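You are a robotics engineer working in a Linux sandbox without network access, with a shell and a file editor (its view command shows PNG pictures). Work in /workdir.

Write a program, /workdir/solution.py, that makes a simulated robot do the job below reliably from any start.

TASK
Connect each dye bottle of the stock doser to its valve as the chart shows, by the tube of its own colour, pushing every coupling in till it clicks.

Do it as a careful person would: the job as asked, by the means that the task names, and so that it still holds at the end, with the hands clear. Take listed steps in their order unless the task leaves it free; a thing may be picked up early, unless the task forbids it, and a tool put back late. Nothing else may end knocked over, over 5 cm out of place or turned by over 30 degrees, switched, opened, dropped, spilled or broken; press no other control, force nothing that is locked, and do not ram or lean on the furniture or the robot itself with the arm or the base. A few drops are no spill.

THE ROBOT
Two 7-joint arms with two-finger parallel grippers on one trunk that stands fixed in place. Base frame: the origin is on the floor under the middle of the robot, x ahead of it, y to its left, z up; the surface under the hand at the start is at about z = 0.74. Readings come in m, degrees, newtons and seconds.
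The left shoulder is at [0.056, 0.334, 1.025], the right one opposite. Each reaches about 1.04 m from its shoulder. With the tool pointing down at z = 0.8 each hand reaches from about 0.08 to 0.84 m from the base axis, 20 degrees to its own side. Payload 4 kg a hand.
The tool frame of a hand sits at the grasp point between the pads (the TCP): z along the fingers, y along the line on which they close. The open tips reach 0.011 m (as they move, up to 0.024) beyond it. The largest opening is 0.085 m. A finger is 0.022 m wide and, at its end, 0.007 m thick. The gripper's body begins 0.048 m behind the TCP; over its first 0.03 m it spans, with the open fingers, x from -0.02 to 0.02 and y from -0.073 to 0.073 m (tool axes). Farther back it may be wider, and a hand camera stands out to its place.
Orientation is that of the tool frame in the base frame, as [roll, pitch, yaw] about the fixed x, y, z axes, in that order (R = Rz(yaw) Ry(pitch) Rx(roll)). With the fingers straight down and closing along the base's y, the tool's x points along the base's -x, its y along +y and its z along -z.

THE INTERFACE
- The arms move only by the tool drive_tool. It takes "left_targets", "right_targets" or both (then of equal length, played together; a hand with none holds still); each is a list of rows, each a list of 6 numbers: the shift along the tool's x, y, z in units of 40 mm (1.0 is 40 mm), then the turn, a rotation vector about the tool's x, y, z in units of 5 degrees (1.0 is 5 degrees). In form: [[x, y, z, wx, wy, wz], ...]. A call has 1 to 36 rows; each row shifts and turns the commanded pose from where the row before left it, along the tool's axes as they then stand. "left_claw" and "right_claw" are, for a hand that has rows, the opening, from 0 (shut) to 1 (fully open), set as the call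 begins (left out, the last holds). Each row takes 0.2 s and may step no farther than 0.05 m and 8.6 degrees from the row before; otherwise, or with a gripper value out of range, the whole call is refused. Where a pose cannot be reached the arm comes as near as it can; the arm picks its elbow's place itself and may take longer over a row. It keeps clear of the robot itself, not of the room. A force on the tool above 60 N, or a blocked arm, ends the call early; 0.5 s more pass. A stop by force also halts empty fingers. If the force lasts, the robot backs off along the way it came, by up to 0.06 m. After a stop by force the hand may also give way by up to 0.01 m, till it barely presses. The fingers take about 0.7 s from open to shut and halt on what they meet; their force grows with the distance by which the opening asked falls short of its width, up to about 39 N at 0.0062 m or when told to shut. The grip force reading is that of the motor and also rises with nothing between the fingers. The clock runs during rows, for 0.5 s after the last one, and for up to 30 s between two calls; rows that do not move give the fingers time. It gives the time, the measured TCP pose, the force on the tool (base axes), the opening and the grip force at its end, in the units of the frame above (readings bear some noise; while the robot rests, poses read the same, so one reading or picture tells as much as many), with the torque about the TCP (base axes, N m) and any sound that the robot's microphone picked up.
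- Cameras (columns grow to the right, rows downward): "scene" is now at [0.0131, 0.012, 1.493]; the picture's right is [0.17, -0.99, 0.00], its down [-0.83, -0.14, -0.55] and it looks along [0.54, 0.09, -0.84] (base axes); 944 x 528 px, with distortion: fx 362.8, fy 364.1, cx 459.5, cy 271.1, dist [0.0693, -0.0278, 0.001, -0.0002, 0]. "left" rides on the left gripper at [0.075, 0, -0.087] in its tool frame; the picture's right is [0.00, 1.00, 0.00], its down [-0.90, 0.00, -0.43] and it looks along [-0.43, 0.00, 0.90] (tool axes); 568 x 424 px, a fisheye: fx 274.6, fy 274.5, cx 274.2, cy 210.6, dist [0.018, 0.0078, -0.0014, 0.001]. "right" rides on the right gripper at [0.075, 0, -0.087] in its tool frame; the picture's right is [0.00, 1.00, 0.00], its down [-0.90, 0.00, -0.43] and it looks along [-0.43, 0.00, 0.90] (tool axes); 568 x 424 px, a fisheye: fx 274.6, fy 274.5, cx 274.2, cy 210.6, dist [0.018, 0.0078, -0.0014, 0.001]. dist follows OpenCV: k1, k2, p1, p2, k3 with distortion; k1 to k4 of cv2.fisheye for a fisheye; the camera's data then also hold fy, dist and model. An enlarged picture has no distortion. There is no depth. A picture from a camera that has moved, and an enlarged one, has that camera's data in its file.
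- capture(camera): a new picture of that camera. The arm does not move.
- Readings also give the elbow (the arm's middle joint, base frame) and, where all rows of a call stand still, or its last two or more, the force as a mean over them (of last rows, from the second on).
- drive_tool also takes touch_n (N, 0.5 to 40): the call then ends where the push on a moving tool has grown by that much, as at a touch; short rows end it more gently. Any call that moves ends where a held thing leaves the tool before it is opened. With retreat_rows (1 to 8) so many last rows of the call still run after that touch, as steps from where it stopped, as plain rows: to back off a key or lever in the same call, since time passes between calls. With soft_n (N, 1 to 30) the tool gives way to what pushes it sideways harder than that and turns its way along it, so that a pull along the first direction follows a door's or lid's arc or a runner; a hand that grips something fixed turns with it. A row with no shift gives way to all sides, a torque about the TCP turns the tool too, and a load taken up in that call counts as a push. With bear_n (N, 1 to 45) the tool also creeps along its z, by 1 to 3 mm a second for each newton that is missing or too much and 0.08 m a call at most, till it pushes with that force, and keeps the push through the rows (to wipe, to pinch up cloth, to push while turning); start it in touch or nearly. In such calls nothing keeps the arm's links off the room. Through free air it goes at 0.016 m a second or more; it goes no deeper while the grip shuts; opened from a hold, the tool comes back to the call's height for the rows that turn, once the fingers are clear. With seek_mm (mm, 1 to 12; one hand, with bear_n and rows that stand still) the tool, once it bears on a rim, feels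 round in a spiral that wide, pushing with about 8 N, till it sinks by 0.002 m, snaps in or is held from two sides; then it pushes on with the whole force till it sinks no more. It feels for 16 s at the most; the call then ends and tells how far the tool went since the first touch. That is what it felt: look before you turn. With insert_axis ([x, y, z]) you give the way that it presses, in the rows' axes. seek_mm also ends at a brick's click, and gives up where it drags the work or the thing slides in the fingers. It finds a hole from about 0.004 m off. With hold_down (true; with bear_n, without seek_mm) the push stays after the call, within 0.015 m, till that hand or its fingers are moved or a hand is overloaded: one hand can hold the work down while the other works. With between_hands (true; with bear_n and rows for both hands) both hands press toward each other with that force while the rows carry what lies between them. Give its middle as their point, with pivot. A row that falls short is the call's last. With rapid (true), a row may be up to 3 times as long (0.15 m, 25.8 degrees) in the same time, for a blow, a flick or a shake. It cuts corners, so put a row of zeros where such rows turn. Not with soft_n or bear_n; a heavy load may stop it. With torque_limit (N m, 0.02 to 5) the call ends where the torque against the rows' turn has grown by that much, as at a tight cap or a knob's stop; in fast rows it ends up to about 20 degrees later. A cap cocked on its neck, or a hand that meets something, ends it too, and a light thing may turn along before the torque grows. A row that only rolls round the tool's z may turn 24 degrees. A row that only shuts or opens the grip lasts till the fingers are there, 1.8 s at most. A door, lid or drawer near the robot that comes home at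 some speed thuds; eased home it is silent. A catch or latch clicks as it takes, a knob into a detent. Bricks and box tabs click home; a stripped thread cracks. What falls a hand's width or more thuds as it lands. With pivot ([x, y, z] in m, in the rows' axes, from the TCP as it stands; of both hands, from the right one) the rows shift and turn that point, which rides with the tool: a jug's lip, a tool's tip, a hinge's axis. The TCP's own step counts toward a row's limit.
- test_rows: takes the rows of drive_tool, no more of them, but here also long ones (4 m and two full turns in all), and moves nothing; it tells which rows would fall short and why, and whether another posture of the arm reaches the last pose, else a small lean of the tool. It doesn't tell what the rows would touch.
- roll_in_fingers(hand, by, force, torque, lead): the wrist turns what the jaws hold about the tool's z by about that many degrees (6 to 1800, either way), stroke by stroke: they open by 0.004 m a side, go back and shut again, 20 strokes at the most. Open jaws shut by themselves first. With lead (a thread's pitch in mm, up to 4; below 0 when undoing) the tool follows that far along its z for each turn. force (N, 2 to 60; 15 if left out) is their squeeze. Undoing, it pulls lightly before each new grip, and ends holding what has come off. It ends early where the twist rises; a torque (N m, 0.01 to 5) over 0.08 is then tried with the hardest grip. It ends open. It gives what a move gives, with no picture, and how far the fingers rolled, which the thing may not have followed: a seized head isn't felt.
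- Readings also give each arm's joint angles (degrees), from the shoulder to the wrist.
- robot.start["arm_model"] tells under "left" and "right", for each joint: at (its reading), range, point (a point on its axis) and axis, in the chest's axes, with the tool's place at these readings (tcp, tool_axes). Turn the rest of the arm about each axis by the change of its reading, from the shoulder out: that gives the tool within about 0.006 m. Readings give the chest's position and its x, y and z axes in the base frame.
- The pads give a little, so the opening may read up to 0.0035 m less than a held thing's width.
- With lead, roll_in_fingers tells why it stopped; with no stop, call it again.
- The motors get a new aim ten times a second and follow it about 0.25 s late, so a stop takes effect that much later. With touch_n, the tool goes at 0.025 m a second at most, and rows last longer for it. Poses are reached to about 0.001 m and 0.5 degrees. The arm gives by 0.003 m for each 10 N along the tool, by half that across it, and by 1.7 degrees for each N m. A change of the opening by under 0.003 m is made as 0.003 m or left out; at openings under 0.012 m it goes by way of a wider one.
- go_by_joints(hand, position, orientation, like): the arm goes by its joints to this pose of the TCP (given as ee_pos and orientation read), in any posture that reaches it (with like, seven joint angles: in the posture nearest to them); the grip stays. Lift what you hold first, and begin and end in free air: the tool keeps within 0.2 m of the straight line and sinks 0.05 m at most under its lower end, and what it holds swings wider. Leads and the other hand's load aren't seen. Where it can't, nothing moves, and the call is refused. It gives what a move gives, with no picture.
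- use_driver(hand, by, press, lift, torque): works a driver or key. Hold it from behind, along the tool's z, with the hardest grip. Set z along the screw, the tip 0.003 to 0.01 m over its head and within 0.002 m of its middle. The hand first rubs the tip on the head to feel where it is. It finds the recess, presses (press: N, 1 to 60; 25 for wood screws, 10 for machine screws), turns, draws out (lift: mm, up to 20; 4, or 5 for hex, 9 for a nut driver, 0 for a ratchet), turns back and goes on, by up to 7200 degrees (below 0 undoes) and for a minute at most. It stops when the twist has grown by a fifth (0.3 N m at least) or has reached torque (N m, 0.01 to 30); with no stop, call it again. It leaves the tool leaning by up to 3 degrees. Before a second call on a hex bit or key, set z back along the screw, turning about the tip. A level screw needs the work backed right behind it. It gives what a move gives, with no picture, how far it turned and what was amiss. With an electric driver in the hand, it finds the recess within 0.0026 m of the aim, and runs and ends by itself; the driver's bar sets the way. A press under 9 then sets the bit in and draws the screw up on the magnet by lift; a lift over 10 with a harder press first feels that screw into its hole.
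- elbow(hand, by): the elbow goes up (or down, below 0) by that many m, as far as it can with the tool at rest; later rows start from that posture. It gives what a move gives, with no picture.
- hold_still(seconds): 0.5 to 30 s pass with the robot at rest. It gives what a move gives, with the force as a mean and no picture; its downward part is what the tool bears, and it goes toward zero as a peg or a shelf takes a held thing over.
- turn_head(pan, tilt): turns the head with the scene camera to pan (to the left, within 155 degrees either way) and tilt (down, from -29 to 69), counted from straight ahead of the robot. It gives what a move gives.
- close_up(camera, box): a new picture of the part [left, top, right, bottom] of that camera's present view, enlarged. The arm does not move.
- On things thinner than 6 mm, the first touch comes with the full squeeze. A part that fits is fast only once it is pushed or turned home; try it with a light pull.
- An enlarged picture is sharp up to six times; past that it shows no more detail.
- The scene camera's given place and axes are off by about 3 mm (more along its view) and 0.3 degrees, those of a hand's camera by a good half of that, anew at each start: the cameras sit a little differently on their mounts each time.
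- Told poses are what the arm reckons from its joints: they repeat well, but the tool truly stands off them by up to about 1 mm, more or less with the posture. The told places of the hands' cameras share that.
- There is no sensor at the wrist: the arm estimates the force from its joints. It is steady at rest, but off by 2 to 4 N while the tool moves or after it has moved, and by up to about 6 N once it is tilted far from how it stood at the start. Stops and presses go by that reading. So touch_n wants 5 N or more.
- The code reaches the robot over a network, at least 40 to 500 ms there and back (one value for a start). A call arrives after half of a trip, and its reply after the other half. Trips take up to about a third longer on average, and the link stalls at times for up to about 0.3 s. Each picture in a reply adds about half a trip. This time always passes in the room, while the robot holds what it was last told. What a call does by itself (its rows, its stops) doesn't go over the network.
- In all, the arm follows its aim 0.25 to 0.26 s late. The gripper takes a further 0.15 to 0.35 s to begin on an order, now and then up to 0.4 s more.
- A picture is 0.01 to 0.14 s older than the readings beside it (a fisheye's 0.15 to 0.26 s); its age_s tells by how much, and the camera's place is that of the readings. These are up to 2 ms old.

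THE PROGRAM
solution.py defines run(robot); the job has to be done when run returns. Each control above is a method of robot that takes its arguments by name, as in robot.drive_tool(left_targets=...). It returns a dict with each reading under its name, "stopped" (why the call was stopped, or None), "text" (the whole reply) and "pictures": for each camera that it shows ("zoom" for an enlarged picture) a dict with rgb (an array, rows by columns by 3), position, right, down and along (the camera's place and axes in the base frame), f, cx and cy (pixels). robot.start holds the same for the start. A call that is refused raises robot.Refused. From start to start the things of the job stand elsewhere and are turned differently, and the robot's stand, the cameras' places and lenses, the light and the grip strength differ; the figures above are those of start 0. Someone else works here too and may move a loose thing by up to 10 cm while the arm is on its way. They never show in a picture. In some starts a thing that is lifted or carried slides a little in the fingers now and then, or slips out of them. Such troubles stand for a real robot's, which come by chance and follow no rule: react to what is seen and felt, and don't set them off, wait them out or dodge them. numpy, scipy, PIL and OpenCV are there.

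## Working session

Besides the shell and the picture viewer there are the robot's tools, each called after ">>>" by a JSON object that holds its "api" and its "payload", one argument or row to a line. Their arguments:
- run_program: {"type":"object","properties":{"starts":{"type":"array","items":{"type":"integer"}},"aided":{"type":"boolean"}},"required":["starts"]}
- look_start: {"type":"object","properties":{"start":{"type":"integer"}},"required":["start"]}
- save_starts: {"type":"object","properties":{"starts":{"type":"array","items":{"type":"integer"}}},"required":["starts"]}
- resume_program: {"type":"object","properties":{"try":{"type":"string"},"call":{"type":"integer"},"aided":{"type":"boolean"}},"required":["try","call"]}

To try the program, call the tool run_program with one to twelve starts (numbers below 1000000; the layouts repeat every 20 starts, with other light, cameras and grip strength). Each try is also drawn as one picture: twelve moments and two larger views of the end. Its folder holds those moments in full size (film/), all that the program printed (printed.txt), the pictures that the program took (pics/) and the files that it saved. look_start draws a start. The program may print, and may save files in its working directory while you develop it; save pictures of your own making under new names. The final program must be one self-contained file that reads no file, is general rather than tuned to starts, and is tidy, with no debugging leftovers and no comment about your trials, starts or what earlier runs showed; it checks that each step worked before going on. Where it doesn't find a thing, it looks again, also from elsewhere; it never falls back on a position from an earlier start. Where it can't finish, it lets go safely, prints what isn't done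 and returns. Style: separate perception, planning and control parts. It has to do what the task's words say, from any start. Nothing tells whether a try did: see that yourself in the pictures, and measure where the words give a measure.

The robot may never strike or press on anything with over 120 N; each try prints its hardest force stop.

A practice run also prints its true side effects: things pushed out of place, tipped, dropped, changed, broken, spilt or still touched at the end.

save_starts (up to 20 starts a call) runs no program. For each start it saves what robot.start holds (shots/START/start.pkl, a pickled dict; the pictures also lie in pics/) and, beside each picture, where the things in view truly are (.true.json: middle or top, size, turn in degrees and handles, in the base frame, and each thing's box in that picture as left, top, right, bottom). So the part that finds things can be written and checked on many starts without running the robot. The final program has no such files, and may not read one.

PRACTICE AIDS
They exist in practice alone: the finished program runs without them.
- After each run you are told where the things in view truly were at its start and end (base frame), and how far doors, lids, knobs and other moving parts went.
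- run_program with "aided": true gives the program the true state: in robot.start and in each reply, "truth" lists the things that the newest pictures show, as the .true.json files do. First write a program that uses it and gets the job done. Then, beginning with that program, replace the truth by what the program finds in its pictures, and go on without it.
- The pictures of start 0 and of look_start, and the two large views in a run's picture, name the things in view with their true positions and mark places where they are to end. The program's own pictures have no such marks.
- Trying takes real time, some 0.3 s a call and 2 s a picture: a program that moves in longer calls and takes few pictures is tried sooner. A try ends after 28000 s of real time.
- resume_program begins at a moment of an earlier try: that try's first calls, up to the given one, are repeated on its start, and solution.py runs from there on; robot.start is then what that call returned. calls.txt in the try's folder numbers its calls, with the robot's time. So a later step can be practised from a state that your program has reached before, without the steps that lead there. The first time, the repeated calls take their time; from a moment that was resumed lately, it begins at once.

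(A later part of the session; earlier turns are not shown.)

```bash
cd /workdir && wc -l src/*.py && cat src/a_head.py && cat src/e_plan.py
```

```text
  157 src/a_head.py
  307 src/b_see.py
  342 src/c_see.py
   41 src/d_see.py
  372 src/e_plan.py
  165 src/f_ctl.py
  381 src/g_job.py
 1765 total
"""Connect each dye bottle of the stock doser to its valve, as the chart shows.

Perception finds the doser, the chart, the couplings and the tubes in the pictures.
Planning picks grasps, places and paths.  Control moves the arms and checks each step.
Lengths are in metres, angles in degrees.
"""
from collections import Counter
from dataclasses import dataclass, replace
from functools import cached_property, partial

import cv2
import numpy as np
from scipy import ndimage
from scipy.optimize import least_squares
from scipy.spatial.transform import Rotation

UP = np.array([0.0, 0.0, 1.0])
TABLE_Z = 0.74
SIDES = {"left": 1, "right": -1}
COLOURS = ("red", "yellow", "blue", "black")

# The doser, in its own frame: to the left along its face, out from its face, up from the table.
BOTTLE_SLOTS = (0.210, 0.158, 0.106, 0.054)
VALVE_SLOTS = (-0.0655, -0.1135, -0.1615, -0.2095)
SLOTS = BOTTLE_SLOTS + VALVE_SLOTS
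SOCKET_HEIGHT = 0.033
DOSER_BOXES = (
    ((-0.030, -0.120, 0.0), (0.240, 0.0, 0.068)),
    ((0.025, -0.115, 0.0), (0.240, -0.050, 0.146)),
    ((-0.240, -0.120, 0.0), (-0.028, 0.0, 0.092)),
    ((-0.230, -0.105, 0.0), (-0.045, -0.050, 0.116)),
    ((-0.300, -0.400, 0.0), (0.300, -0.130, 0.290)),
)

# A coupling, measured along its axis from the middle of its body toward the pin.
BODY_RADIUS = 0.0085
FERRULE_RADIUS = 0.004
PIN_RADIUS = 0.003
FERRULE_END = -0.0215
BODY_REAR = -0.0135
BODY_FRONT = 0.0165
PIN_TIP = 0.0445
TUBE_RADIUS = 0.0025
TUBE_LENGTH = 0.53

# The gripper, in its tool frame, at narrow openings.
FULL_OPENING = 0.085
USUAL_OPENING = 0.030
FINGER_TIP = 0.024
PAD_HALF_WIDTH = 0.011
PAD_THICKNESS = 0.0075
BACKING_THICKNESS = 0.014
BACKING_SETBACK = 0.006


class Trouble(Exception):
    """A step did not work out."""


def unit(heading):
    """The level unit vector of a heading."""
    angle = np.radians(heading)
    return np.stack([np.cos(angle), np.sin(angle), np.zeros_like(angle)], -1)


def direction(heading, dip):
    """The unit vector of a heading that dips below the level."""
    angle = np.radians(dip)[..., None]
    return np.cos(angle) * unit(heading) - np.sin(angle) * UP


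def wrap(angle):
    return (angle + 180.0) % 360.0 - 180.0


def heading_of(vector):
    return float(np.degrees(np.arctan2(vector[1], vector[0])))


def level_distance(one, other):
    return np.linalg.norm(np.asarray(one)[..., :2] - np.asarray(other)[..., :2], axis=-1)


def grid(*axes):
    """All combinations of the given values, one in each row."""
    return np.stack(np.meshgrid(*axes, indexing="ij"), -1).reshape(-1, len(axes))


def span(low, high, step):
    return np.linspace(low, high, int(round((high - low) / step)) + 1)


def ramp(value, low, high):
    return np.clip((value - low) / (high - low), 0, 1).astype(np.float32)


def climb(score, start, steps, rounds=4):
    """Maximise a vectorised score on ever finer grids round the best point so far."""
    best, steps = np.array(start, float), np.array(steps, float)
    offsets = grid(*[np.arange(-2.0, 3.0) if step else [0.0] for step in steps])
    for _ in range(rounds):
        trials = best + offsets * steps
        values = score(trials)
        best, steps = trials[np.argmax(values)], steps / 2
    return best, float(values.max())


@dataclass(frozen=True)
class Pose:
    """A hand: its TCP, the heading of a held pin, and the fingers' lean toward and beside it."""
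    position: np.ndarray
    heading: float
    lean: float = 0.0
    roll: float = 0.0

    @property
    def angles(self):
        return np.array([self.heading, self.lean, self.roll])

    @cached_property
    def axes(self):
        turn = Rotation.from_euler("yxz", (-self.lean, self.roll, self.heading), degrees=True)
        return turn.as_matrix() * (-1, 1, -1)

    def world(self, local):
        return self.position + np.asarray(local) @ self.axes.T

    def local(self, world):
        return (np.asarray(world) - self.position) @ self.axes

    def moved(self, by):
        return replace(self, position=self.position + by)

    def raised_to(self, height):
        return self.moved((height - self.position[2]) * UP)

    def backed_off(self, distance):
        return self.moved(-distance * self.axes[:, 2])


@dataclass(frozen=True)
class Hold:
    """How a coupling sits in a hand: its middle in the tool frame, and the lean that levels it."""
    offset: np.ndarray
    lean: float

    def pose_for(self, centre, heading):
        """The hand's pose that puts the coupling level at this place."""
        pose = Pose(np.asarray(centre), heading, self.lean)
        return pose.moved(-pose.axes @ self.offset)

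    def corrected(self, ahead, dip):
        """The hold of a coupling that lies farther ahead, and whose pin dips more."""
        shift = Pose(np.zeros(3), 0.0, self.lean).local((ahead, 0.0, 0.0))
        return Hold(self.offset + shift, self.lean + dip)


# ----------------------------------------------------------------------------------------------
# Planning
# ----------------------------------------------------------------------------------------------

HOVER_Z = TABLE_Z + 0.125
CARRY_Z = TABLE_Z + 0.095
DRAG_Z = TABLE_Z + 0.045
APPROACH = 0.04
VIEW_GAP = 0.028
AIM_GAP = 0.010
ENTERED_GAP = -0.012
LODGED_GAP = -0.018
SEATED_GAP = BODY_FRONT - PIN_TIP
SIDING = VALVE_SLOTS[-1] - 0.2
PARKED_JOINTS = [-62.0, 30.0, -70.0, 98.0, 28.0, 76.0, 125.0]
USUAL_HOLD = Hold(np.array([0.0, 0.0, FINGER_TIP - 0.0055]), 12.0)
REAR_HOLD = USUAL_HOLD.corrected(0.004, 0.0)

FINGERS = np.concatenate([grid([-x, 0.0, x], span(-y, y, 0.012), [z]) for x, y, z in (
    (0.011, 0.021, 0.024), (0.011, 0.027, 0.017), (0.011, 0.030, 0.0), (0.016, 0.042, -0.024),
    (0.020, 0.050, -0.044), (0.020, 0.062, -0.060), (0.020, 0.070, -0.076))])
WRIST = np.concatenate([0.045 * unit(np.arange(0.0, 360.0, 30.0)) + z * UP
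                        for z in (-0.076, -0.11, -0.15, -0.2, -0.25)])
CAMERA = np.r_[grid([0.055, 0.10], [-0.02, 0.0, 0.02], [-0.068, -0.115]),
               grid([0.08], [-0.048, 0.0, 0.048], [-0.15, -0.19])]
GRIPPER = np.concatenate([FINGERS, WRIST, CAMERA])


def parking(hand):
    """Where a hand waits, out of the head camera's view of the work."""
    return Pose(np.array([0.40, 0.48 * SIDES[hand], 1.02]), 45.0 * SIDES[hand])


def lookout(hand, doser):
    """Where a hand's camera looks over its own side of the table."""
    return Pose(doser.world((0.04 + 0.14 * SIDES[hand], 0.16, 0.23)), doser.heading)


class Reach:
    """Where an arm gets to with its elbow still bent; a stretched arm may get stuck."""
    MARGIN = 0.016

    def __init__(self, start, hand):
        model = start["arm_model"][hand]
        joints = np.array(model["point"])
        shoulder, elbow, wrist = joints[[1, 3, 5]]
        self.shoulder = start["chest position"] + shoulder @ np.array(start["chest axes"])
        self.length = np.linalg.norm(elbow - shoulder) + np.linalg.norm(wrist - elbow)
        self.hand_length = np.linalg.norm(model["tcp"] - wrist)

    def allows(self, poses):
        return all(np.linalg.norm(pose.backed_off(self.hand_length).position - self.shoulder)
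                   < self.length - self.MARGIN for pose in poses)


def sweep(poses, step, turn):
    """Evenly spaced poses that lead from the first pose through all the others."""
    path = []
    for start, end in zip(poses, poses[1:]):
        shift, swing = end.position - start.position, end.angles - start.angles
        count = int(max(np.linalg.norm(shift) / step, np.linalg.norm(swing) / turn)) + 1
        path += [Pose(start.position + shift * share, *(start.angles + swing * share))
                 for share in np.arange(1, count + 1) / count]
    return path


def clear_of(doser, plugged, poses, margin=0.005):
    """Whether the gripper keeps off the doser and the plugged couplings along these poses."""
    local = doser.local(np.concatenate([pose.world(GRIPPER)
                                        for pose in poses[:1] + sweep(poses, 0.01, 6.0)]))
    return not any(((local > np.subtract(low, margin)) & (local < np.add(high, margin))).all(1).any()
                   for low, high in (*DOSER_BOXES, *map(plug_box, plugged)))


def view_poses(doser, reach, piece, heading):
    """Sets of three poses from which a hand's camera sees a piece from different sides."""
    for back, lean in ((0.0, 0.0), (0.025, 8.0), (0.05, 15.0)):
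        for height in HOVER_Z + span(0.0, 0.06, 0.02):
            poses = [Pose(piece.at(ahead - back, aside), heading, lean).raised_to(height)
                     for ahead, aside in ((0.0, 0.06), (0.07, 0.0), (0.0, -0.06))]
            if reach.allows(poses) and clear_of(doser, (), poses):
                yield poses
                break


def holding_poses(doser, plugged, slot):
    """Poses in which the other hand's shut fingers stand on the doser, well beside a socket."""
    side = np.sign(slot)
    for apart, lean in grid((0.17, 0.19, 0.21, 0.23), (15.0, 25.0)):
        place = slot - side * apart
        top = next(high[2] for low, high in DOSER_BOXES if low[0] <= place <= high[0])
        pose = Pose(doser.world((place, -0.02, top)), doser.heading, lean, side * lean)
        if clear_of(doser, plugged, [pose.backed_off(FINGER_TIP + 0.02)]):
            yield pose.backed_off(FINGER_TIP)


def opening_pose(doser, pose):
    """Where a hand that draws back from a pose first has room to open wide."""
    poses = pose.backed_off(0.015), pose.backed_off(APPROACH)
    return next((lifted for lifted in poses if clear_of(
        doser, (), [lifted.moved(aside * pose.axes[:, 1]) for aside in (-0.035, 0.035)], 0.0)),
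        poses[-1].raised_to(max(poses[-1].position[2], HOVER_Z)))


@dataclass(frozen=True)
class Handle:
    """A round piece that the fingers can shut on, with the leans to try and what it costs."""
    piece: Piece
    radius: float
    leans: tuple
    cost: float


@dataclass(frozen=True)
class Grasp:
    """Where and how wide the fingers go down on a handle."""
    handle: Handle
    pose: Pose
    opening: float
    cost: float

    def path(self, height):
        ready = self.pose.backed_off(APPROACH)
        return [ready.raised_to(max(height, ready.position[2])), ready, self.pose]


def hold_at(pose, piece):
    """How a piece sits in a hand that has shut on it at this pose."""
    return Hold(pose.local(piece.centre) * (1, 0, 1), pose.lean + piece.dip)


def pluggable(hold, slack=0.0):
    """Whether a coupling held so can be pushed home before the hand meets the doser."""
    return (-0.003 - slack < -hold.offset[0] < 0.007 + slack and 5 - 1500 * slack < hold.lean < 35
            and hold.offset[2] < FINGER_TIP - 0.0024 + slack)


def tube_handles(pieces):
    return [Handle(piece, TUBE_RADIUS, (0.0,), 0.6) for piece in pieces]


def coupling_handles(coupling, close):
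    """The body, the pin, and the tube just behind the coupling."""
    return ([Handle(coupling.part(along), BODY_RADIUS, (12.0, 7.0, 0.0), 40 * abs(along))
             for along in (0.0, -0.003, -0.006, 0.002, 0.008, -0.011)]
            + [Handle(coupling.part(along), PIN_RADIUS, (0.0,), 0.0) for along in (0.031, 0.036)]
            + tube_handles(close.pieces_like(coupling.part(-0.045), 0.01)))


def finger_room(pose, side, radius, beads):
    """How far beside a handle one finger best goes down, and what that costs; None if nowhere."""
    rooms = np.array([0.005, 0.0035, 0.0025, 0.0015])
    reach = np.array([(PAD_HALF_WIDTH, PAD_THICKNESS, FINGER_TIP),
                      (PAD_HALF_WIDTH, BACKING_THICKNESS, FINGER_TIP - BACKING_SETBACK)])
    corners = reach + (radius + rooms)[:, None, None] * (0, 1, 0)
    drops = -pose.axes[2] * (np.sign(-pose.axes[2, 0]), side, 1)
    lowest = pose.position[2] - (corners @ drops).max(1) - TABLE_Z
    if lowest.max() < 0.0004:
        return None
    local = pose.local(beads) * (1, side, 1)
    local = np.r_[local[local[:, 1] > 0], np.ones((3, 3))]
    beyond = np.c_[np.abs(local[:, 0]), local[:, 1:]] - corners[:, :, None]
    apart = np.linalg.norm(np.maximum(beyond, 0), axis=-1) + np.minimum(beyond.max(-1), 0)
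    clearance = np.partition(apart.min(1), 2)[:, 2] - TUBE_RADIUS
    costs = (0.4 * ramp(clearance, 0.003, 0.0) + 4 * ramp(clearance, 0.0, -0.005)
             + 0.5 * ramp(rooms, 0.005, 0.001) ** 2 + np.where(lowest < 0.0004, np.inf, 0))
    return rooms[np.argmin(costs)], costs.min()


def grasps_on(handle, heading, beads, coupling):
    """The ways to take a handle; those that serve to plug its coupling in cost less."""
    piece, grasps = handle.piece, []
    heading += wrap(piece.heading - heading)
    for lean, roll, depth in grid(handle.leans, (0, -12, 12, -22, 22),
                                  (0.0068, 0.0055, 0.004, 0.003, 0.002, 0.001)):
        pose = Pose(piece.centre, heading, lean - piece.dip, roll).backed_off(FINGER_TIP - depth)
        fingers = [finger_room(pose, side, handle.radius, beads) for side in (1, -1)]
        if None in fingers:
            continue
        (left, left_cost), (right, right_cost) = fingers
        plugs = handle.radius == BODY_RADIUS and pluggable(hold_at(pose, coupling))
        cost = (handle.cost + left_cost + right_cost + abs(roll) / 30 + 1.5 * (not plugs)
                + 0.7 * ramp(depth, 0.0056, 0.001) ** 2 + 0.01 * abs(lean - handle.leans[0]))
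        grasps.append(Grasp(handle, pose.moved((left - right) / 2 * pose.axes[:, 1]),
                            max(2 * handle.radius + left + right, 0.012), cost))
    return grasps


def ranked_grasps(close, handles, heading, failed, coupling=None):
    """All grasps on the handles, best first; those near the `failed` places fall behind."""
    grasps = []
    for handle in handles:
        centre, own = handle.piece.centre, None if handle.radius == TUBE_RADIUS else coupling
        again = sum(level_distance(centre, place) < 0.012 for place in failed)
        grasps += grasps_on(replace(handle, cost=handle.cost + 2 * again), heading,
                            close.beads(handle.piece, own), coupling)
    return sorted(grasps, key=lambda grasp: grasp.cost)


def socket_pose(doser, slot, hold, gap):
    """The hand's pose that holds the pin's tip this far before a socket."""
    return hold.pose_for(doser.socket(slot, PIN_TIP + gap), doser.heading)


def gap_at(doser, pose, hold):
    """How far before the doser's face a hand holds the pin's tip; below 0 inside a socket."""
    return doser.local(pose.world(hold.offset))[1] - PIN_TIP


def carry_path(doser, plugged, start, end):
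    """A path over the table between two low poses that keeps off the doser, or None."""
    low = level_distance(start.position, end.position) < 0.07 and end.position[2] < DRAG_Z
    height = max(DRAG_Z if low else CARRY_Z, start.position[2])
    lifted, above = start.raised_to(height), end.raised_to(height)
    for out in (0.0, 0.04, 0.08):
        via = [lifted.moved(out * doser.axes[1]), above.moved(out * doser.axes[1])] if out else []
        if clear_of(doser, plugged, [lifted, *via, above, end]):
            return [lifted, *via, above, end]
    return None


def hop(start, end):
    """A path that steps over any tube before a socket, which a level one would push along."""
    return [start.moved(0.03 * UP), end.moved(0.03 * UP), end]


def hand_choices(piece, toward):
    """Hands, each with the wrist's heading for a piece, likeliest first."""
    choices = [(abs(heading) + 150 * (hand != ("left" if toward[1] > 0 else "right")), hand, heading)
               for hand, side in SIDES.items()
               for heading in wrap(piece.heading) + np.array([-360.0, 0.0, 360.0])
               if -120 < side * heading < 310]
    return [(hand, heading) for _, hand, heading in sorted(choices)]


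@dataclass(frozen=True)
class Step:
    """A coupling to plug into a slot, or, with no slot, a piece to lay down near a goal.

    `slack` is the length of tube from the piece to the `anchor`, an end that is to stay put.
    """
    piece: Piece
    goal: np.ndarray
    key: tuple
    anchor: Coupling
    slack: float = TUBE_LENGTH
    slot: float = None


def open_piece(scene, doser, table, end, along):
    """A piece of an end's tube that the fingers get at, about so far from the end; and how far."""
    trace = scene.traces[end]
    points, ways = trace[2:-2], trace[:-4] - trace[4:]
    lengths = 0.005 * np.arange(2, len(trace) - 2)
    others = [other for other in scene.traces if other.colour != end.colour]
    near = np.concatenate([np.ones((1, 3))] + [scene.traces[other] for other in others]
                          + [other.at(span(-0.02, 0.04, 0.005)) for other in scene.traces])
    room = level_distance(points[:, None], near).min(1)
    costs = (np.abs(lengths - along) + 0.15 * ramp(room, 0.022, 0.008)
             + ramp(doser.local(points)[:, 1], 0.08, 0.04)
             + ramp(depth_inside(table, points), -0.035, -0.08))
    best = np.argmin(costs)
    askew = wrap(2 * (heading_of(ways[best]) - doser.heading)) / 2
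    return Piece(end.colour, points[best], doser.heading + askew), lengths[best]


def draw_step(scene, doser, table, end, key):
    """Draw an end that can't be taken into the open, by its tube."""
    piece, along = open_piece(scene, doser, table, end, 0.04)
    partner = scene.partner(end)
    goal = (open_table(doser) if partner in scene.plugged.values() else
            piece.centre + 0.1 * unit(heading_of(doser.world((0.0, 0.19, 0.0)) - piece.centre)))
    return Step(piece, goal, key, partner, TUBE_LENGTH - along)


def find_step(scene, doser, table, end, key):
    """Draw an end that isn't seen into the open, by what shows of the tube from its other end."""
    piece, along = open_piece(scene, doser, table, end, 0.005 * len(scene.traces[end]) - 0.06)
    return Step(piece, open_table(doser), key, end, along + 0.03)


def shoves_off(scene, doser, table, end, slot):
    """Whether plugging an end in would pull its tube's bend, and so the other end, to the edge."""
    bend = scene.traces[end][:50][-1]
    pull = level_distance(bend, doser.socket(slot, BODY_FRONT)) - level_distance(bend, end.centre)
    return pull > 0.02 and depth_inside(table, [scene.partner(end).at(0.7 * pull)])[0] < -0.01


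def next_steps(scene, doser, table, links, setbacks):
    """What can be done next, best first; a step falls behind by its setbacks so far.

    Short links come first, so that later tubes pass round them.  Each tube goes to the nearer
    socket first, so that its long move drags no loose end into the other tubes.  An end that has
    to wait is first moved away from the sockets, and from the table's edge.
    """
    steps = []
    for turn, colour in enumerate(sorted(links, key=lambda key: links[key][0] - links[key][1])):
        free = [slot for slot in links[colour] if slot not in scene.plugged]
        loose = sorted((end for end in scene.loose if end.colour == colour),
                       key=lambda end: doser.local(end.centre)[1])
        for index, end in enumerate(loose):
            key, rank, partner = (colour, len(free), index), 4 * turn + index, scene.partner(end)
            left, out, _ = doser.local(end.centre)
            if steps and out < 0.08 and abs(left) < 0.27:
                goal = doser.world((left, 0.15, 0.0))
                steps.append((3.5, Step(end, goal, (*key, "clear"), partner)))
            slot = min(free, key=lambda slot: level_distance(doser.socket(slot), end.centre))
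            step = Step(end, doser.socket(slot), (*key, "plug"), partner, slot=slot)
            if (partner in loose and setbacks[colour, "shelter"] < 0.7
                    and shoves_off(scene, doser, table, end, slot)):
                rank += setbacks[step.key]
                step = Step(partner, partner.at(-0.08), (colour, "shelter"), end)
            steps.append((rank, step))
            if len(scene.traces[end]) > 8:
                steps.append((4 * turn + index + 2.6,
                              draw_step(scene, doser, table, end, (*key, "draw"))))
        ends = scene.ends(colour)
        if len(ends) == 1 and len(scene.traces[ends[0]]) > 8:
            steps.append((4 * turn + 2, find_step(scene, doser, table, ends[0], (colour, "find"))))
    return [step for _, step in sorted(steps, key=lambda item: item[0] + setbacks[item[1].key])]


def known_table(scene, doser):
    """An outline round the doser's foot and the couplings, drawn out along the table's length."""
    points = np.concatenate([coupling.at(np.array([0.0, 0.015])) for coupling in scene.loose]
                            + [doser.corners(box) for box in DOSER_BOXES[:4]])
    beyond = np.c_[points[:, 0], np.full(len(points), doser.y + SIDING)]
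    return cv2.convexHull(np.float32(np.r_[points[:, :2], beyond]))


def depth_inside(outline, points):
    return np.array([cv2.pointPolygonTest(outline, (float(x), float(y)), True)
                     for x, y, _ in points])


def open_table(doser):
    """A point of the table beside the tubes that hang from the sockets."""
    return doser.world((VALVE_SLOTS[-1] - 0.06, 0.2, 0.0))


def resting_places(step, scene, doser, table, near, headings):
    """Places where a step's piece can be laid down with room for the fingers, best first."""
    view, piece = scene.view, step.piece
    taken = view.tubes(scene.loose) | ~view.valid
    for point in scene.traces.get(piece, np.zeros((0, 3)))[:24]:
        taken &= level_distance(view.points, point) > 0.005
    for other in scene.loose:
        if other is not piece:
            taken |= other.covers(view.points, 0.0) | (
                level_distance(view.points, other.at(0.033)) < 0.007)
    room = np.float32(ndimage.distance_transform_edt(~taken) * view.step)
    spots = doser.world(grid(span(-0.4, 0.34, 0.006), span(0.07, 0.45, 0.006), [BODY_RADIUS]))
    inside = depth_inside(table, spots)
    spots, inside = spots[inside > 0], inside[inside > 0]
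    places = []
    for heading in headings:
        def room_at(*alongs):
            return np.min([view.read(room, spots + along * unit(heading)) for along in alongs], 0)

        costs = (level_distance(spots, near) + 0.03 * ramp(inside, 0.03, 0.0)
                 + 0.5 * np.maximum((near - spots) @ unit(heading), 0)
                 + 0.1 * ramp(doser.local(spots)[:, 1], 0.11, 0.07)
                 + 0.06 * ramp(room_at(-0.008, 0.008), 0.036, 0.022)
                 + 0.3 * ramp(room_at(-0.008, 0.008), 0.024, 0.008)
                 + 0.03 * ramp(room_at(-0.03, 0.025, 0.04), 0.015, 0.003))
        if step.anchor:
            costs += 10 * np.maximum(
                level_distance(spots, step.anchor.centre) - 0.85 * step.slack, 0)
        places += [(cost, Piece(piece.colour, spot, heading)) for cost, spot in zip(costs, spots)]
    return [place for _, place in sorted(places, key=lambda item: item[0])]
```

```bash
cd /workdir && cat src/f_ctl.py
```

```text
# ----------------------------------------------------------------------------------------------
# Control
# ----------------------------------------------------------------------------------------------

class Arms:
    """Moves the hands along poses, and keeps the latest readings."""

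    def __init__(self, robot):
        self.robot, self.reading = robot, robot.start
        self.headings = dict.fromkeys(SIDES, 0.0)
        self.reach = {hand: Reach(robot.start, hand) for hand in SIDES}
        self.free_force, self.clicked = np.zeros(3), False

    def note(self, reading):
        self.reading = reading
        self.clicked |= any(sound in reading["text"] for sound in ("snap", "click"))
        return reading

    def axes(self, hand):
        return Rotation.from_euler("xyz", self.reading[f"{hand}_orientation"],
                                   degrees=True).as_matrix()

    def pose(self, hand):
        axes, last = self.axes(hand), self.headings[hand]
        heading = last + wrap(heading_of(axes[:, 1]) - 90 - last)
        lean, roll = np.degrees(np.arcsin([axes[:, 2] @ unit(heading), axes[2, 1]]))
        return Pose(np.array(self.reading[f"{hand}_ee_pos"], float), heading, lean, roll)

    def width(self, hand):
        return self.reading[f"{hand}_width"]

    def holds(self, hand):
        return self.reading[f"{hand}_grip_force"] > 8 and self.width(hand) > 0.002

    def tare(self, hand):
        """Count the hand's load, and listen for a click, from here on."""
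        self.free_force, self.clicked = np.array(self.reading[f"{hand}_contact_force"]), False

    def load(self, hand):
        return self.reading[f"{hand}_contact_force"] - self.free_force

    def _rows(self, hand, path, most_turn=8.0):
        position, axes, rows = self.pose(hand).position, self.axes(hand), []
        for pose in path:
            turn = Rotation.from_matrix(axes.T @ pose.axes).as_rotvec(degrees=True)
            parts = int(np.linalg.norm(turn) / most_turn) + 1
            rows.append(np.r_[(pose.position - position) @ axes / 0.04, turn / parts / 5].tolist())
            rows += [[0.0, 0.0, 0.0, *rows[-1][3:]]] * (parts - 1)
            position, axes = pose.position, pose.axes
        return rows

    def drive(self, hand, rows, opening=None, **options):
        if opening is not None:
            options[f"{hand}_claw"] = float(opening / FULL_OPENING)
        return self.note(self.robot.drive_tool(**{f"{hand}_targets": rows}, **options))

    def rest(self):
        self.note(self.robot.hold_still(seconds=0.5))

    def reaches(self, hand, poses):
        if not self.reach[hand].allows(poses):
            return False
        rows = self._rows(hand, sweep([self.pose(hand), *poses], 0.25, 45.0), 180.0)
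        return "every row is in reach" in self.robot.test_rows(**{f"{hand}_targets": rows})["text"]

    def go(self, hand, *poses, step=0.035, turn=6.5, opening=None, **options):
        """Move through the poses until something stops the hand; gives the last reply."""
        path = sweep([self.pose(hand), *poses], step, turn)
        for first in range(0, len(path), 24):
            part = path[first:first + 24]
            reply = self.drive(hand, self._rows(hand, part)[:36], opening, **options)
            self.headings[hand] = (self.headings[hand] + part[-1].heading) / 2
            self.headings[hand] = self.pose(hand).heading
            if reply["stopped"] or np.linalg.norm(self.pose(hand).position
                                                  - part[-1].position) > 0.012:
                break
        return reply

    def move(self, hand, *poses, **options):
        """Move through the poses in free air, and check that the hand arrived."""
        for path in (poses, poses[-1:]):
            stopped = self.go(hand, *path, **options)["stopped"]
            if stopped:
                raise Trouble(f"the {hand} arm was stopped: {stopped}")
            now = self.pose(hand)
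            if (np.linalg.norm(now.position - poses[-1].position) < 0.002
                    and abs(now.heading - poses[-1].heading) < 1.0):
                return
        if np.linalg.norm(now.position - poses[-1].position) > 0.008:
            raise Trouble(f"the {hand} hand did not reach its goal")

    def grip(self, hand, opening):
        self.drive(hand, [[0.0] * 6] * 2, opening)

    def nudge(self, hand, shift, lean=0.0, pivot=(0.0, 0.0, 0.0)):
        """Shift the commanded pose by one short row, and lean it about a point of the tool."""
        return self.drive(hand, [np.r_[shift @ self.axes(hand) / 0.04, 0, -lean / 5, 0].tolist()],
                          pivot=[float(value) for value in pivot])

    def feel_for_hole(self, hand, way):
        self.drive(hand, [[0.0] * 6], bear_n=10, seek_mm=6,
                   insert_axis=(way @ self.axes(hand)).tolist())

    def bear_down(self, hand, force):
        """Press down on what the hand touches, and keep pressing while the other hand works."""
        self.drive(hand, [[0.0] * 6] * 6, bear_n=force, hold_down=True,
                   insert_axis=(-UP @ self.axes(hand)).tolist())

    def settle(self, hand):
        """Bring a hand that is high in free air to its waiting place, with the elbow out."""
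        goal = parking(hand)
        orientation = Rotation.from_matrix(goal.axes).as_euler("xyz", degrees=True)
        self.note(self.robot.go_by_joints(hand=hand, position=goal.position.tolist(),
                                          orientation=orientation.tolist(), like=PARKED_JOINTS))
        self.headings[hand] = goal.heading

    def park(self, hand, **options):
        """Lift a hand and take it to its waiting place; False if something stops it."""
        pose, goal = self.pose(hand), parking(hand)
        raised = pose.raised_to(max(pose.position[2], HOVER_Z))
        back = unit(heading_of(goal.position - raised.position))
        if self.go(hand, raised, raised.moved(0.04 * back + 0.06 * UP), goal, **options)["stopped"]:
            return False
        if (np.abs(np.subtract(self.reading[f"{hand}_joint angles"], PARKED_JOINTS)).max() > 60
                or level_distance(self.pose(hand).position, goal.position) > 0.02):
            self.settle(hand)
        return True


class Eyes:
    """Takes pictures, and corrects the cameras' told places."""

    def __init__(self, robot, arms):
        self.robot, self.arms = robot, arms
        self.offsets = {camera: np.zeros(3) for camera in ("scene", *SIDES)}
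        self.overview = None

    def _picture(self, camera, data):
        axes = np.eye(3) if camera == "scene" else self.arms.axes(camera)
        return Picture(data, axes @ self.offsets[camera])

    def look(self, camera):
        self.arms.rest()
        return self._picture(camera, self.robot.capture(camera=camera)["pictures"][camera])

    def zoom(self, camera, box):
        return self._picture(camera, self.robot.close_up(camera=camera, box=box)["pictures"]["zoom"])

    def turn_head(self, pan, tilt):
        self.arms.note(self.robot.turn_head(pan=pan, tilt=tilt))
        self.overview = self.look("scene")

    def zoom_scene(self, points):
        return self.zoom("scene", self.overview.box(points))

    def zoom_fingers(self, hand, box=(194, 200, 354, 360)):
        """A picture along the fingers, by which the hand's camera is also centred anew."""
        self.arms.rest()
        picture, pose = self.zoom(hand, list(box)), self.arms.pose(hand)
        aside = camera_aside(picture, pose)
        self.offsets[hand][1] += aside
        picture.position += aside * pose.axes[:, 1]
        return picture
```

```bash
cd /workdir && sed -n 1,420p src/g_job.py
```

```text
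class Job:
    """Plugs in one coupling after another, and looks the table over before each."""
    ROUNDS = 30
    SNAG_FORCE = 14
    PUSH_FORCE = 27
    HARD_PUSH_FORCE = 35
    HOLDING_FORCE = 25

    def __init__(self, robot):
        self.arms = Arms(robot)
        self.eyes = Eyes(robot, self.arms)
        self.troubles = Trouble, robot.Refused
        self.doser = self.table = self.scene = self.held = None
        self.links, self.plugged, self.unseated = {}, {}, {}
        self.setbacks, self.failed_grasps = Counter(), []

    def run(self):
        for hand in SIDES:
            self.arms.settle(hand)
        self.find_doser()
        self.measure_doser()
        self.survey()
        for _ in range(self.ROUNDS):
            if not self.missing() or not self.work():
                return
            self.survey()

    def missing(self):
        """What is still to be plugged in."""
        if not self.links:
            return ["all tubes"]
        return [f"the {colour} tube at its {end}" for colour, slots in self.links.items()
                for end, slot in zip(("bottle", "valve"), slots)
                if slot not in self.plugged or slot in self.unseated]

    # Looking

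    def find_doser(self):
        """Find the doser with the head camera, and read which sockets belong together."""
        for pan, tilt in ((-4, 54), (-25, 48), (20, 48), (0, 38), (-50, 50), (45, 50)):
            self.eyes.turn_head(pan, tilt)
            for guess in guess_dosers(self.eyes.overview)[:3]:
                picture = self.eyes.zoom_scene(guess.world(
                    [(left, *rest) for left in (-0.27, 0.27) for rest in ((0, 0), (-0.26, 0.26))]))
                doser, count = fit_doser([picture], guess, SLOTS, 0.012)
                if count < 4:
                    continue
                slots, chart = read_sockets(picture, doser), read_chart(picture, doser)
                links = {colour: (slots.get(colour), slots.get(chart.get(colour)))
                         for colour in COLOURS}
                if {slot for pair in links.values() for slot in pair} == set(SLOTS):
                    self.doser, self.links = doser, links
                    return
        raise Trouble("the doser and its chart were not found")

    def measure_doser(self):
        """Look at the sockets from close by, and line the head camera up with the hands."""
        pictures = []
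        for hand, slots in (("left", BOTTLE_SLOTS), ("right", VALVE_SLOTS)):
            middle, heading = np.mean(slots), self.doser.heading
            self.arms.move(hand, Pose(self.doser.world((middle, 0.13, 0.16)), heading),
                           opening=USUAL_OPENING)
            pictures.append(self.eyes.zoom_fingers(hand, (164, 170, 384, 330)))
            self.arms.park(hand)
        doser, count = fit_doser(pictures, self.doser, SLOTS, 0.016)
        if count >= 2:
            self.eyes.offsets["scene"] += (doser.x - self.doser.x, doser.y - self.doser.y, 0)
            self.doser = doser

    def table_picture(self, doser):
        return self.eyes.zoom_scene(doser.world(
            [(0.33, 0, 0.06), (-0.42, 0, 0.06), (0.33, 0.38, 0), (-0.42, 0.34, 0)]))

    def doser_guesses(self):
        yield self.doser
        yield from guess_dosers(self.eyes.look("scene"))[:2]

    def follow_doser(self):
        """A picture of the table, by whose open sockets a doser that has shifted is placed anew."""
        free = [slot for slot in SLOTS if slot not in self.plugged]
        for guess in self.doser_guesses():
            picture = self.table_picture(guess)
            doser, count = fit_doser([picture], guess, free, 0.018)
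            if count >= min(len(free), 2):
                if any(level_distance(doser.socket(slot), self.doser.socket(slot)) > 0.004
                       for slot in free):
                    self.doser = doser
                return picture
        return self.table_picture(self.doser)

    def table_view(self, picture):
        hands = [self.arms.pose(hand).world(FINGERS) for hand in SIDES]
        return table_view(picture, self.doser, self.plugged, hands)

    def survey(self):
        """Look the table over with the head camera, and with the hands' where an end is missing."""
        picture = self.follow_doser()
        for slot in list(self.plugged):
            if find_hole(picture, self.doser, slot, 0.003) is not None:
                del self.plugged[slot]
                self.unseated.pop(slot, None)
        views = [self.table_view(picture)]
        self.scene = read_scene(views, self.doser, self.plugged)
        for hand in SIDES:
            if len(self.scene.traces) == len(SLOTS):
                break
            self.arms.go(hand, lookout(hand, self.doser), opening=USUAL_OPENING)
            views.append(self.table_view(self.eyes.look(hand)))
            self.arms.park(hand)
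            self.scene = read_scene(views, self.doser, self.plugged)
        if self.table is None:
            self.table = known_table(self.scene, self.doser)

    def look_closely(self, hand, piece, poses):
        """The surroundings of a piece, seen from three sides with a hand's camera."""
        views = []
        if poses[0].position[1] * SIDES[hand] < poses[-1].position[1] * SIDES[hand]:
            poses = poses[::-1]
        self.arms.go(hand, poses[0].moved(0.04 * UP), opening=USUAL_OPENING)
        for pose in poses:
            self.arms.move(hand, pose)
            picture = self.eyes.look(hand)
            blockers = [self.arms.pose(hand).world(FINGERS), *doser_blockers(self.doser, ())]
            views.append(TableView(picture, piece.centre, 0.115, 0.0006, blockers))
        return CloseView(views, piece.centre)

    # Deciding

    def work(self):
        """Do the best step that a hand can get at; False if there is none."""
        for slot in self.unseated:
            if self.setbacks[slot] < 4:
                self.setbacks[slot] += 1
                self.press_home(slot)
                return True
        for step in next_steps(self.scene, self.doser, self.table, self.links, self.setbacks):
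            choice = self.choose_hand(step)
            if choice is None:
                continue
            try:
                self.do(step, *choice)
            except self.troubles:
                self.setbacks[step.key] += 1.1
                self.let_go(choice[0])
            self.setbacks[step.key] += 0.4 if isinstance(step.piece, Coupling) else 2.0
            self.withdraw(choice[0])
            return True
        return False

    def choose_hand(self, step):
        """A hand and the poses to look at a piece from, and whether it gets to the slot too."""
        doser, piece = self.doser, step.piece
        for direct in (True, False) if step.slot else (False,):
            for hand, heading in hand_choices(piece, (piece.centre + step.goal) / 2):
                path = [USUAL_HOLD.pose_for(piece.centre, heading + 5 * np.sign(heading))]
                if direct:
                    path += [socket_pose(doser, step.slot, USUAL_HOLD, VIEW_GAP).raised_to(CARRY_Z),
                             socket_pose(doser, step.slot, USUAL_HOLD, SEATED_GAP - 0.02)]
                for poses in view_poses(doser, self.arms.reach[hand], piece, heading):
                    if self.arms.reaches(hand, poses + path):
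                        return hand, poses, direct
        return None

    def choose_grasp(self, hand, step, grasps):
        """The best grasp that keeps off the doser; a crowded one only after setbacks."""
        height, setbacks, refusals = self.arms.pose(hand).position[2], self.setbacks[step.key], 0
        for grasp in grasps:
            if refusals > 5 or grasp.cost > 3.3 + min(setbacks, 4):
                break
            path = grasp.path(height)
            if clear_of(self.doser, self.plugged, path) and self.arms.reach[hand].allows(path):
                if self.arms.reaches(hand, path):
                    return grasp
                refusals += 1
        raise Trouble(f"there is no room for the fingers at the {step.piece.colour} tube's end")

    def do(self, step, hand, poses, direct):
        """Pick a piece up, and plug it in or lay it where that will go better."""
        doser, seen, heading = self.doser, step.piece, poses[0].heading
        close, coupling = self.look_closely(hand, seen, poses), None
        if isinstance(seen, Coupling):
            coupling = close.coupling_like(seen)
            if coupling is None:
                raise Trouble(f"the {seen.colour} coupling is not where it was seen")
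            handles = coupling_handles(coupling, close)
        else:
            handles = tube_handles(close.pieces_like(seen, 0.03))
        grasp = self.choose_grasp(
            hand, step, ranked_grasps(close, handles, heading, self.failed_grasps, coupling))
        self.pick(hand, grasp)
        hold = hold_at(self.arms.pose(hand), coupling or grasp.handle.piece)
        self.held = step, hold
        if not step.slot:
            self.lay_down(hand, step.goal, [grasp.pose.heading])
        elif not direct:
            side = np.sign(heading - doser.heading)
            self.lay_down(hand, (coupling.centre + doser.socket(step.slot, 0.15)) / 2,
                          [doser.heading + side * turn for turn in (20, 45)])
        elif grasp.handle.radius == BODY_RADIUS and pluggable(hold, 0.001):
            self.plug_in(hand, step, hold)
        else:
            self.lay_down(hand, coupling.centre, [grasp.pose.heading])

    # Acting

    def pick(self, hand, grasp):
        """Shut the fingers on a grasp's handle."""
        arms, piece = self.arms, grasp.handle.piece
        above, ready, pose = grasp.path(arms.pose(hand).position[2])
        self.failed_grasps.append(piece.centre)
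        arms.move(hand, above, ready, opening=grasp.opening)
        arms.move(hand, pose.backed_off(0.02))
        arms.go(hand, pose, step=0.003, touch_n=7)
        if arms.pose(hand).local(piece.centre)[2] > FINGER_TIP + 0.0005:
            raise Trouble(f"the fingers landed on something beside the {piece.colour} tube's end")
        arms.grip(hand, 0.0)
        if not -0.0035 < arms.width(hand) - 2 * grasp.handle.radius < 0.0012:
            raise Trouble(f"the fingers did not shut cleanly on the {piece.colour} tube's end")
        self.failed_grasps.pop()

    def carry(self, hand, goal):
        path = carry_path(self.doser, self.plugged, self.arms.pose(hand), goal)
        if path is None:
            raise Trouble("there is no clear way past the doser")
        width = self.arms.width(hand)
        self.arms.move(hand, *path, step=0.03, turn=5.0, touch_n=self.SNAG_FORCE)
        if self.arms.width(hand) < width - 0.003:
            raise Trouble("the held end slipped out of the fingers")

    def lay_down(self, hand, near, headings):
        """Lay the held piece on a free part of the table near a point, and let go."""
        arms, refused = self.arms, []
        step, hold = self.held
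        for place in resting_places(step, self.scene, self.doser, self.table, near, headings):
            if any(level_distance(place.centre, other) < 0.03 for other in refused):
                continue
            pose = hold.pose_for(place.centre, place.heading)
            path = carry_path(self.doser, self.plugged, arms.pose(hand), pose)
            if path and arms.reaches(hand, path):
                self.carry(hand, pose.moved(0.012 * UP))
                arms.go(hand, pose, step=0.003, touch_n=7)
                self.release(hand)
                return
            refused.append(place.centre)
        raise Trouble(f"there is no place to lay the {step.piece.colour} tube's end")

    def release(self, hand):
        self.arms.grip(hand, self.arms.width(hand) + 0.01)
        self.held = None

    def let_go(self, hand):
        """After a mishap, put down what the hand holds: on a free place, or else right below."""
        arms = self.arms
        if self.held and arms.holds(hand):
            piece, pose = self.held[0].piece, arms.pose(hand)
            try:
                self.lay_down(hand, (piece.centre + pose.position) / 2, [pose.heading])
                return
            except self.troubles:
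                arms.go(hand, arms.pose(hand).raised_to(TABLE_Z + FINGER_TIP + 0.003),
                        step=0.003, touch_n=7)
        self.release(hand)

    def withdraw(self, hand):
        """Take the empty hand away, opening it wide; if a tube hangs on it, go back and turn."""
        arms = self.arms
        low = opening_pose(self.doser, arms.pose(hand))
        high = low.raised_to(max(low.position[2], HOVER_Z))
        arms.go(hand, low, touch_n=self.SNAG_FORCE)
        for turn in (-50, 50, -100, 0):
            if arms.park(hand, opening=FULL_OPENING, touch_n=self.SNAG_FORCE):
                return
            arms.go(hand, high, low, touch_n=2 * self.SNAG_FORCE)
            arms.go(hand, replace(high, heading=high.heading + turn), touch_n=self.SNAG_FORCE)
        raise Trouble(f"a tube hangs on the {hand} hand")

    def check_hold(self, hand, hold, colour):
        """A picture along the fingers, and the hold as it shows it."""
        picture = self.eyes.zoom_fingers(hand)
        return picture, hold.corrected(*read_hold(picture, self.arms.pose(hand), hold, colour))

    def plug_in(self, hand, step, hold):
        """Carry the held coupling to its socket, push it home and let go."""
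        arms, colour, slot = self.arms, step.piece.colour, step.slot
        self.carry(hand, socket_pose(self.doser, slot, hold, VIEW_GAP))
        picture, hold = self.check_hold(hand, hold, colour)
        self.held = step, hold
        if not pluggable(hold, 0.003):
            raise Trouble(f"the {colour} coupling slid in the fingers")
        doser, _ = fit_doser([picture], self.doser, [slot], 0.008)
        arms.move(hand, *hop(arms.pose(hand), socket_pose(doser, slot, hold, AIM_GAP)), step=0.009)
        arms.tare(hand)
        if self.enter(hand, doser, slot, hold):
            self.push_home(hand, hold, self.PUSH_FORCE)
        self.leave_in(hand, slot, gap_at(self.doser, arms.pose(hand), hold) < LODGED_GAP)
        self.release(hand)

    def enter(self, hand, doser, slot, hold):
        """Put the pin into its socket, feeling for the hole if it meets the rim."""
        arms = self.arms
        arms.go(hand, socket_pose(doser, slot, hold, ENTERED_GAP), step=0.002, touch_n=10)
        if gap_at(doser, arms.pose(hand), hold) > ENTERED_GAP + 0.003:
            arms.feel_for_hole(hand, unit(doser.heading))
        return gap_at(doser, arms.pose(hand), hold) < ENTERED_GAP + 0.007

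    def push_home(self, hand, hold, most_force):
        """Push along the pin till it clicks, or will go no farther.

        The hand gives way to sideways forces, and leans against the wrist's give, so that the
        pin doesn't jam.
        """
        arms, ahead = self.arms, unit(self.doser.heading)
        force, push, lean = np.zeros(3), 0.0, 0.0
        for _ in range(30):
            turn = 0.05 * push - lean
            reply = arms.nudge(hand, 0.002 * ahead + 0.0002 * (force - (force @ ahead) * ahead),
                               turn, hold.offset)
            force, lean = arms.load(hand), lean + turn
            push = max(-force @ ahead, 0.0)
            if (arms.clicked or reply["stopped"] or push > most_force
                    or gap_at(self.doser, arms.pose(hand), hold) < SEATED_GAP - 0.01):
                break
        arms.nudge(hand, -0.0004 * push * ahead, -lean, hold.offset)

    def leave_in(self, hand, slot, unclicked_too):
        """Note that the held coupling is in its socket, or else draw it back for a new try."""
        arms, (step, hold), pose = self.arms, self.held, self.arms.pose(hand)
        self.unseated.pop(slot, None)
        self.plugged.pop(slot, None)
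        if not arms.clicked and not unclicked_too:
            back = VIEW_GAP - gap_at(self.doser, pose, hold)
            arms.go(hand, pose.moved(back * self.doser.axes[1]), step=0.003)
            if arms.holds(hand):
                raise Trouble(f"the {step.piece.colour} coupling did not go home")
        self.plugged[slot], self.held = step.piece.colour, None
        if not arms.clicked:
            self.unseated[slot] = pose.world(hold.offset)

    def hold_doser(self, hand, slot):
        """Keep the doser from sliding, if the hand gets to a place for that."""
        arms = self.arms
        for pose in holding_poses(self.doser, self.plugged, slot):
            if arms.reaches(hand, [pose.backed_off(0.12), pose]):
                arms.move(hand, pose.backed_off(0.12), opening=0.0)
                arms.move(hand, pose.backed_off(0.02), touch_n=self.SNAG_FORCE)
                arms.go(hand, pose, step=0.003, touch_n=7)
                arms.bear_down(hand, self.HOLDING_FORCE)
                return

    def press_home(self, slot):
        """Take a new hold of an unseated coupling, and push while the other hand holds the doser."""
        arms, pose = self.arms, REAR_HOLD.pose_for(self.unseated[slot], self.doser.heading)
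        hand, helper = ("left", "right") if slot > 0 else ("right", "left")
        end = self.scene.plugged[slot]
        try:
            arms.move(hand, pose.backed_off(0.12), opening=2 * BODY_RADIUS + 0.012)
            arms.move(hand, pose.backed_off(0.025), touch_n=self.SNAG_FORCE)
            arms.tare(hand)
            arms.move(hand, pose, step=0.003, touch_n=10)
            self.hold_doser(helper, slot)
            arms.grip(hand, 0.0)
            if abs(arms.width(hand) - 2 * BODY_RADIUS) < 0.003:
                self.held = Step(end, end.centre, (), self.scene.partner(end)), REAR_HOLD
                self.push_home(hand, REAR_HOLD, self.HARD_PUSH_FORCE)
                self.leave_in(hand, slot, False)
        except self.troubles:
            self.setbacks[slot] += 0.5
        arms.go(helper, arms.pose(helper).backed_off(0.1))
        arms.park(helper)
        self.let_go(hand)
        self.withdraw(hand)


def run(robot):
    job = Job(robot)
    try:
        job.run()
    except job.troubles as trouble:
        print(f"Stopped: {trouble}.")
    missing = job.missing()
    print(f"Not done: {', '.join(missing)}." if missing else "All four tubes are connected.")
```

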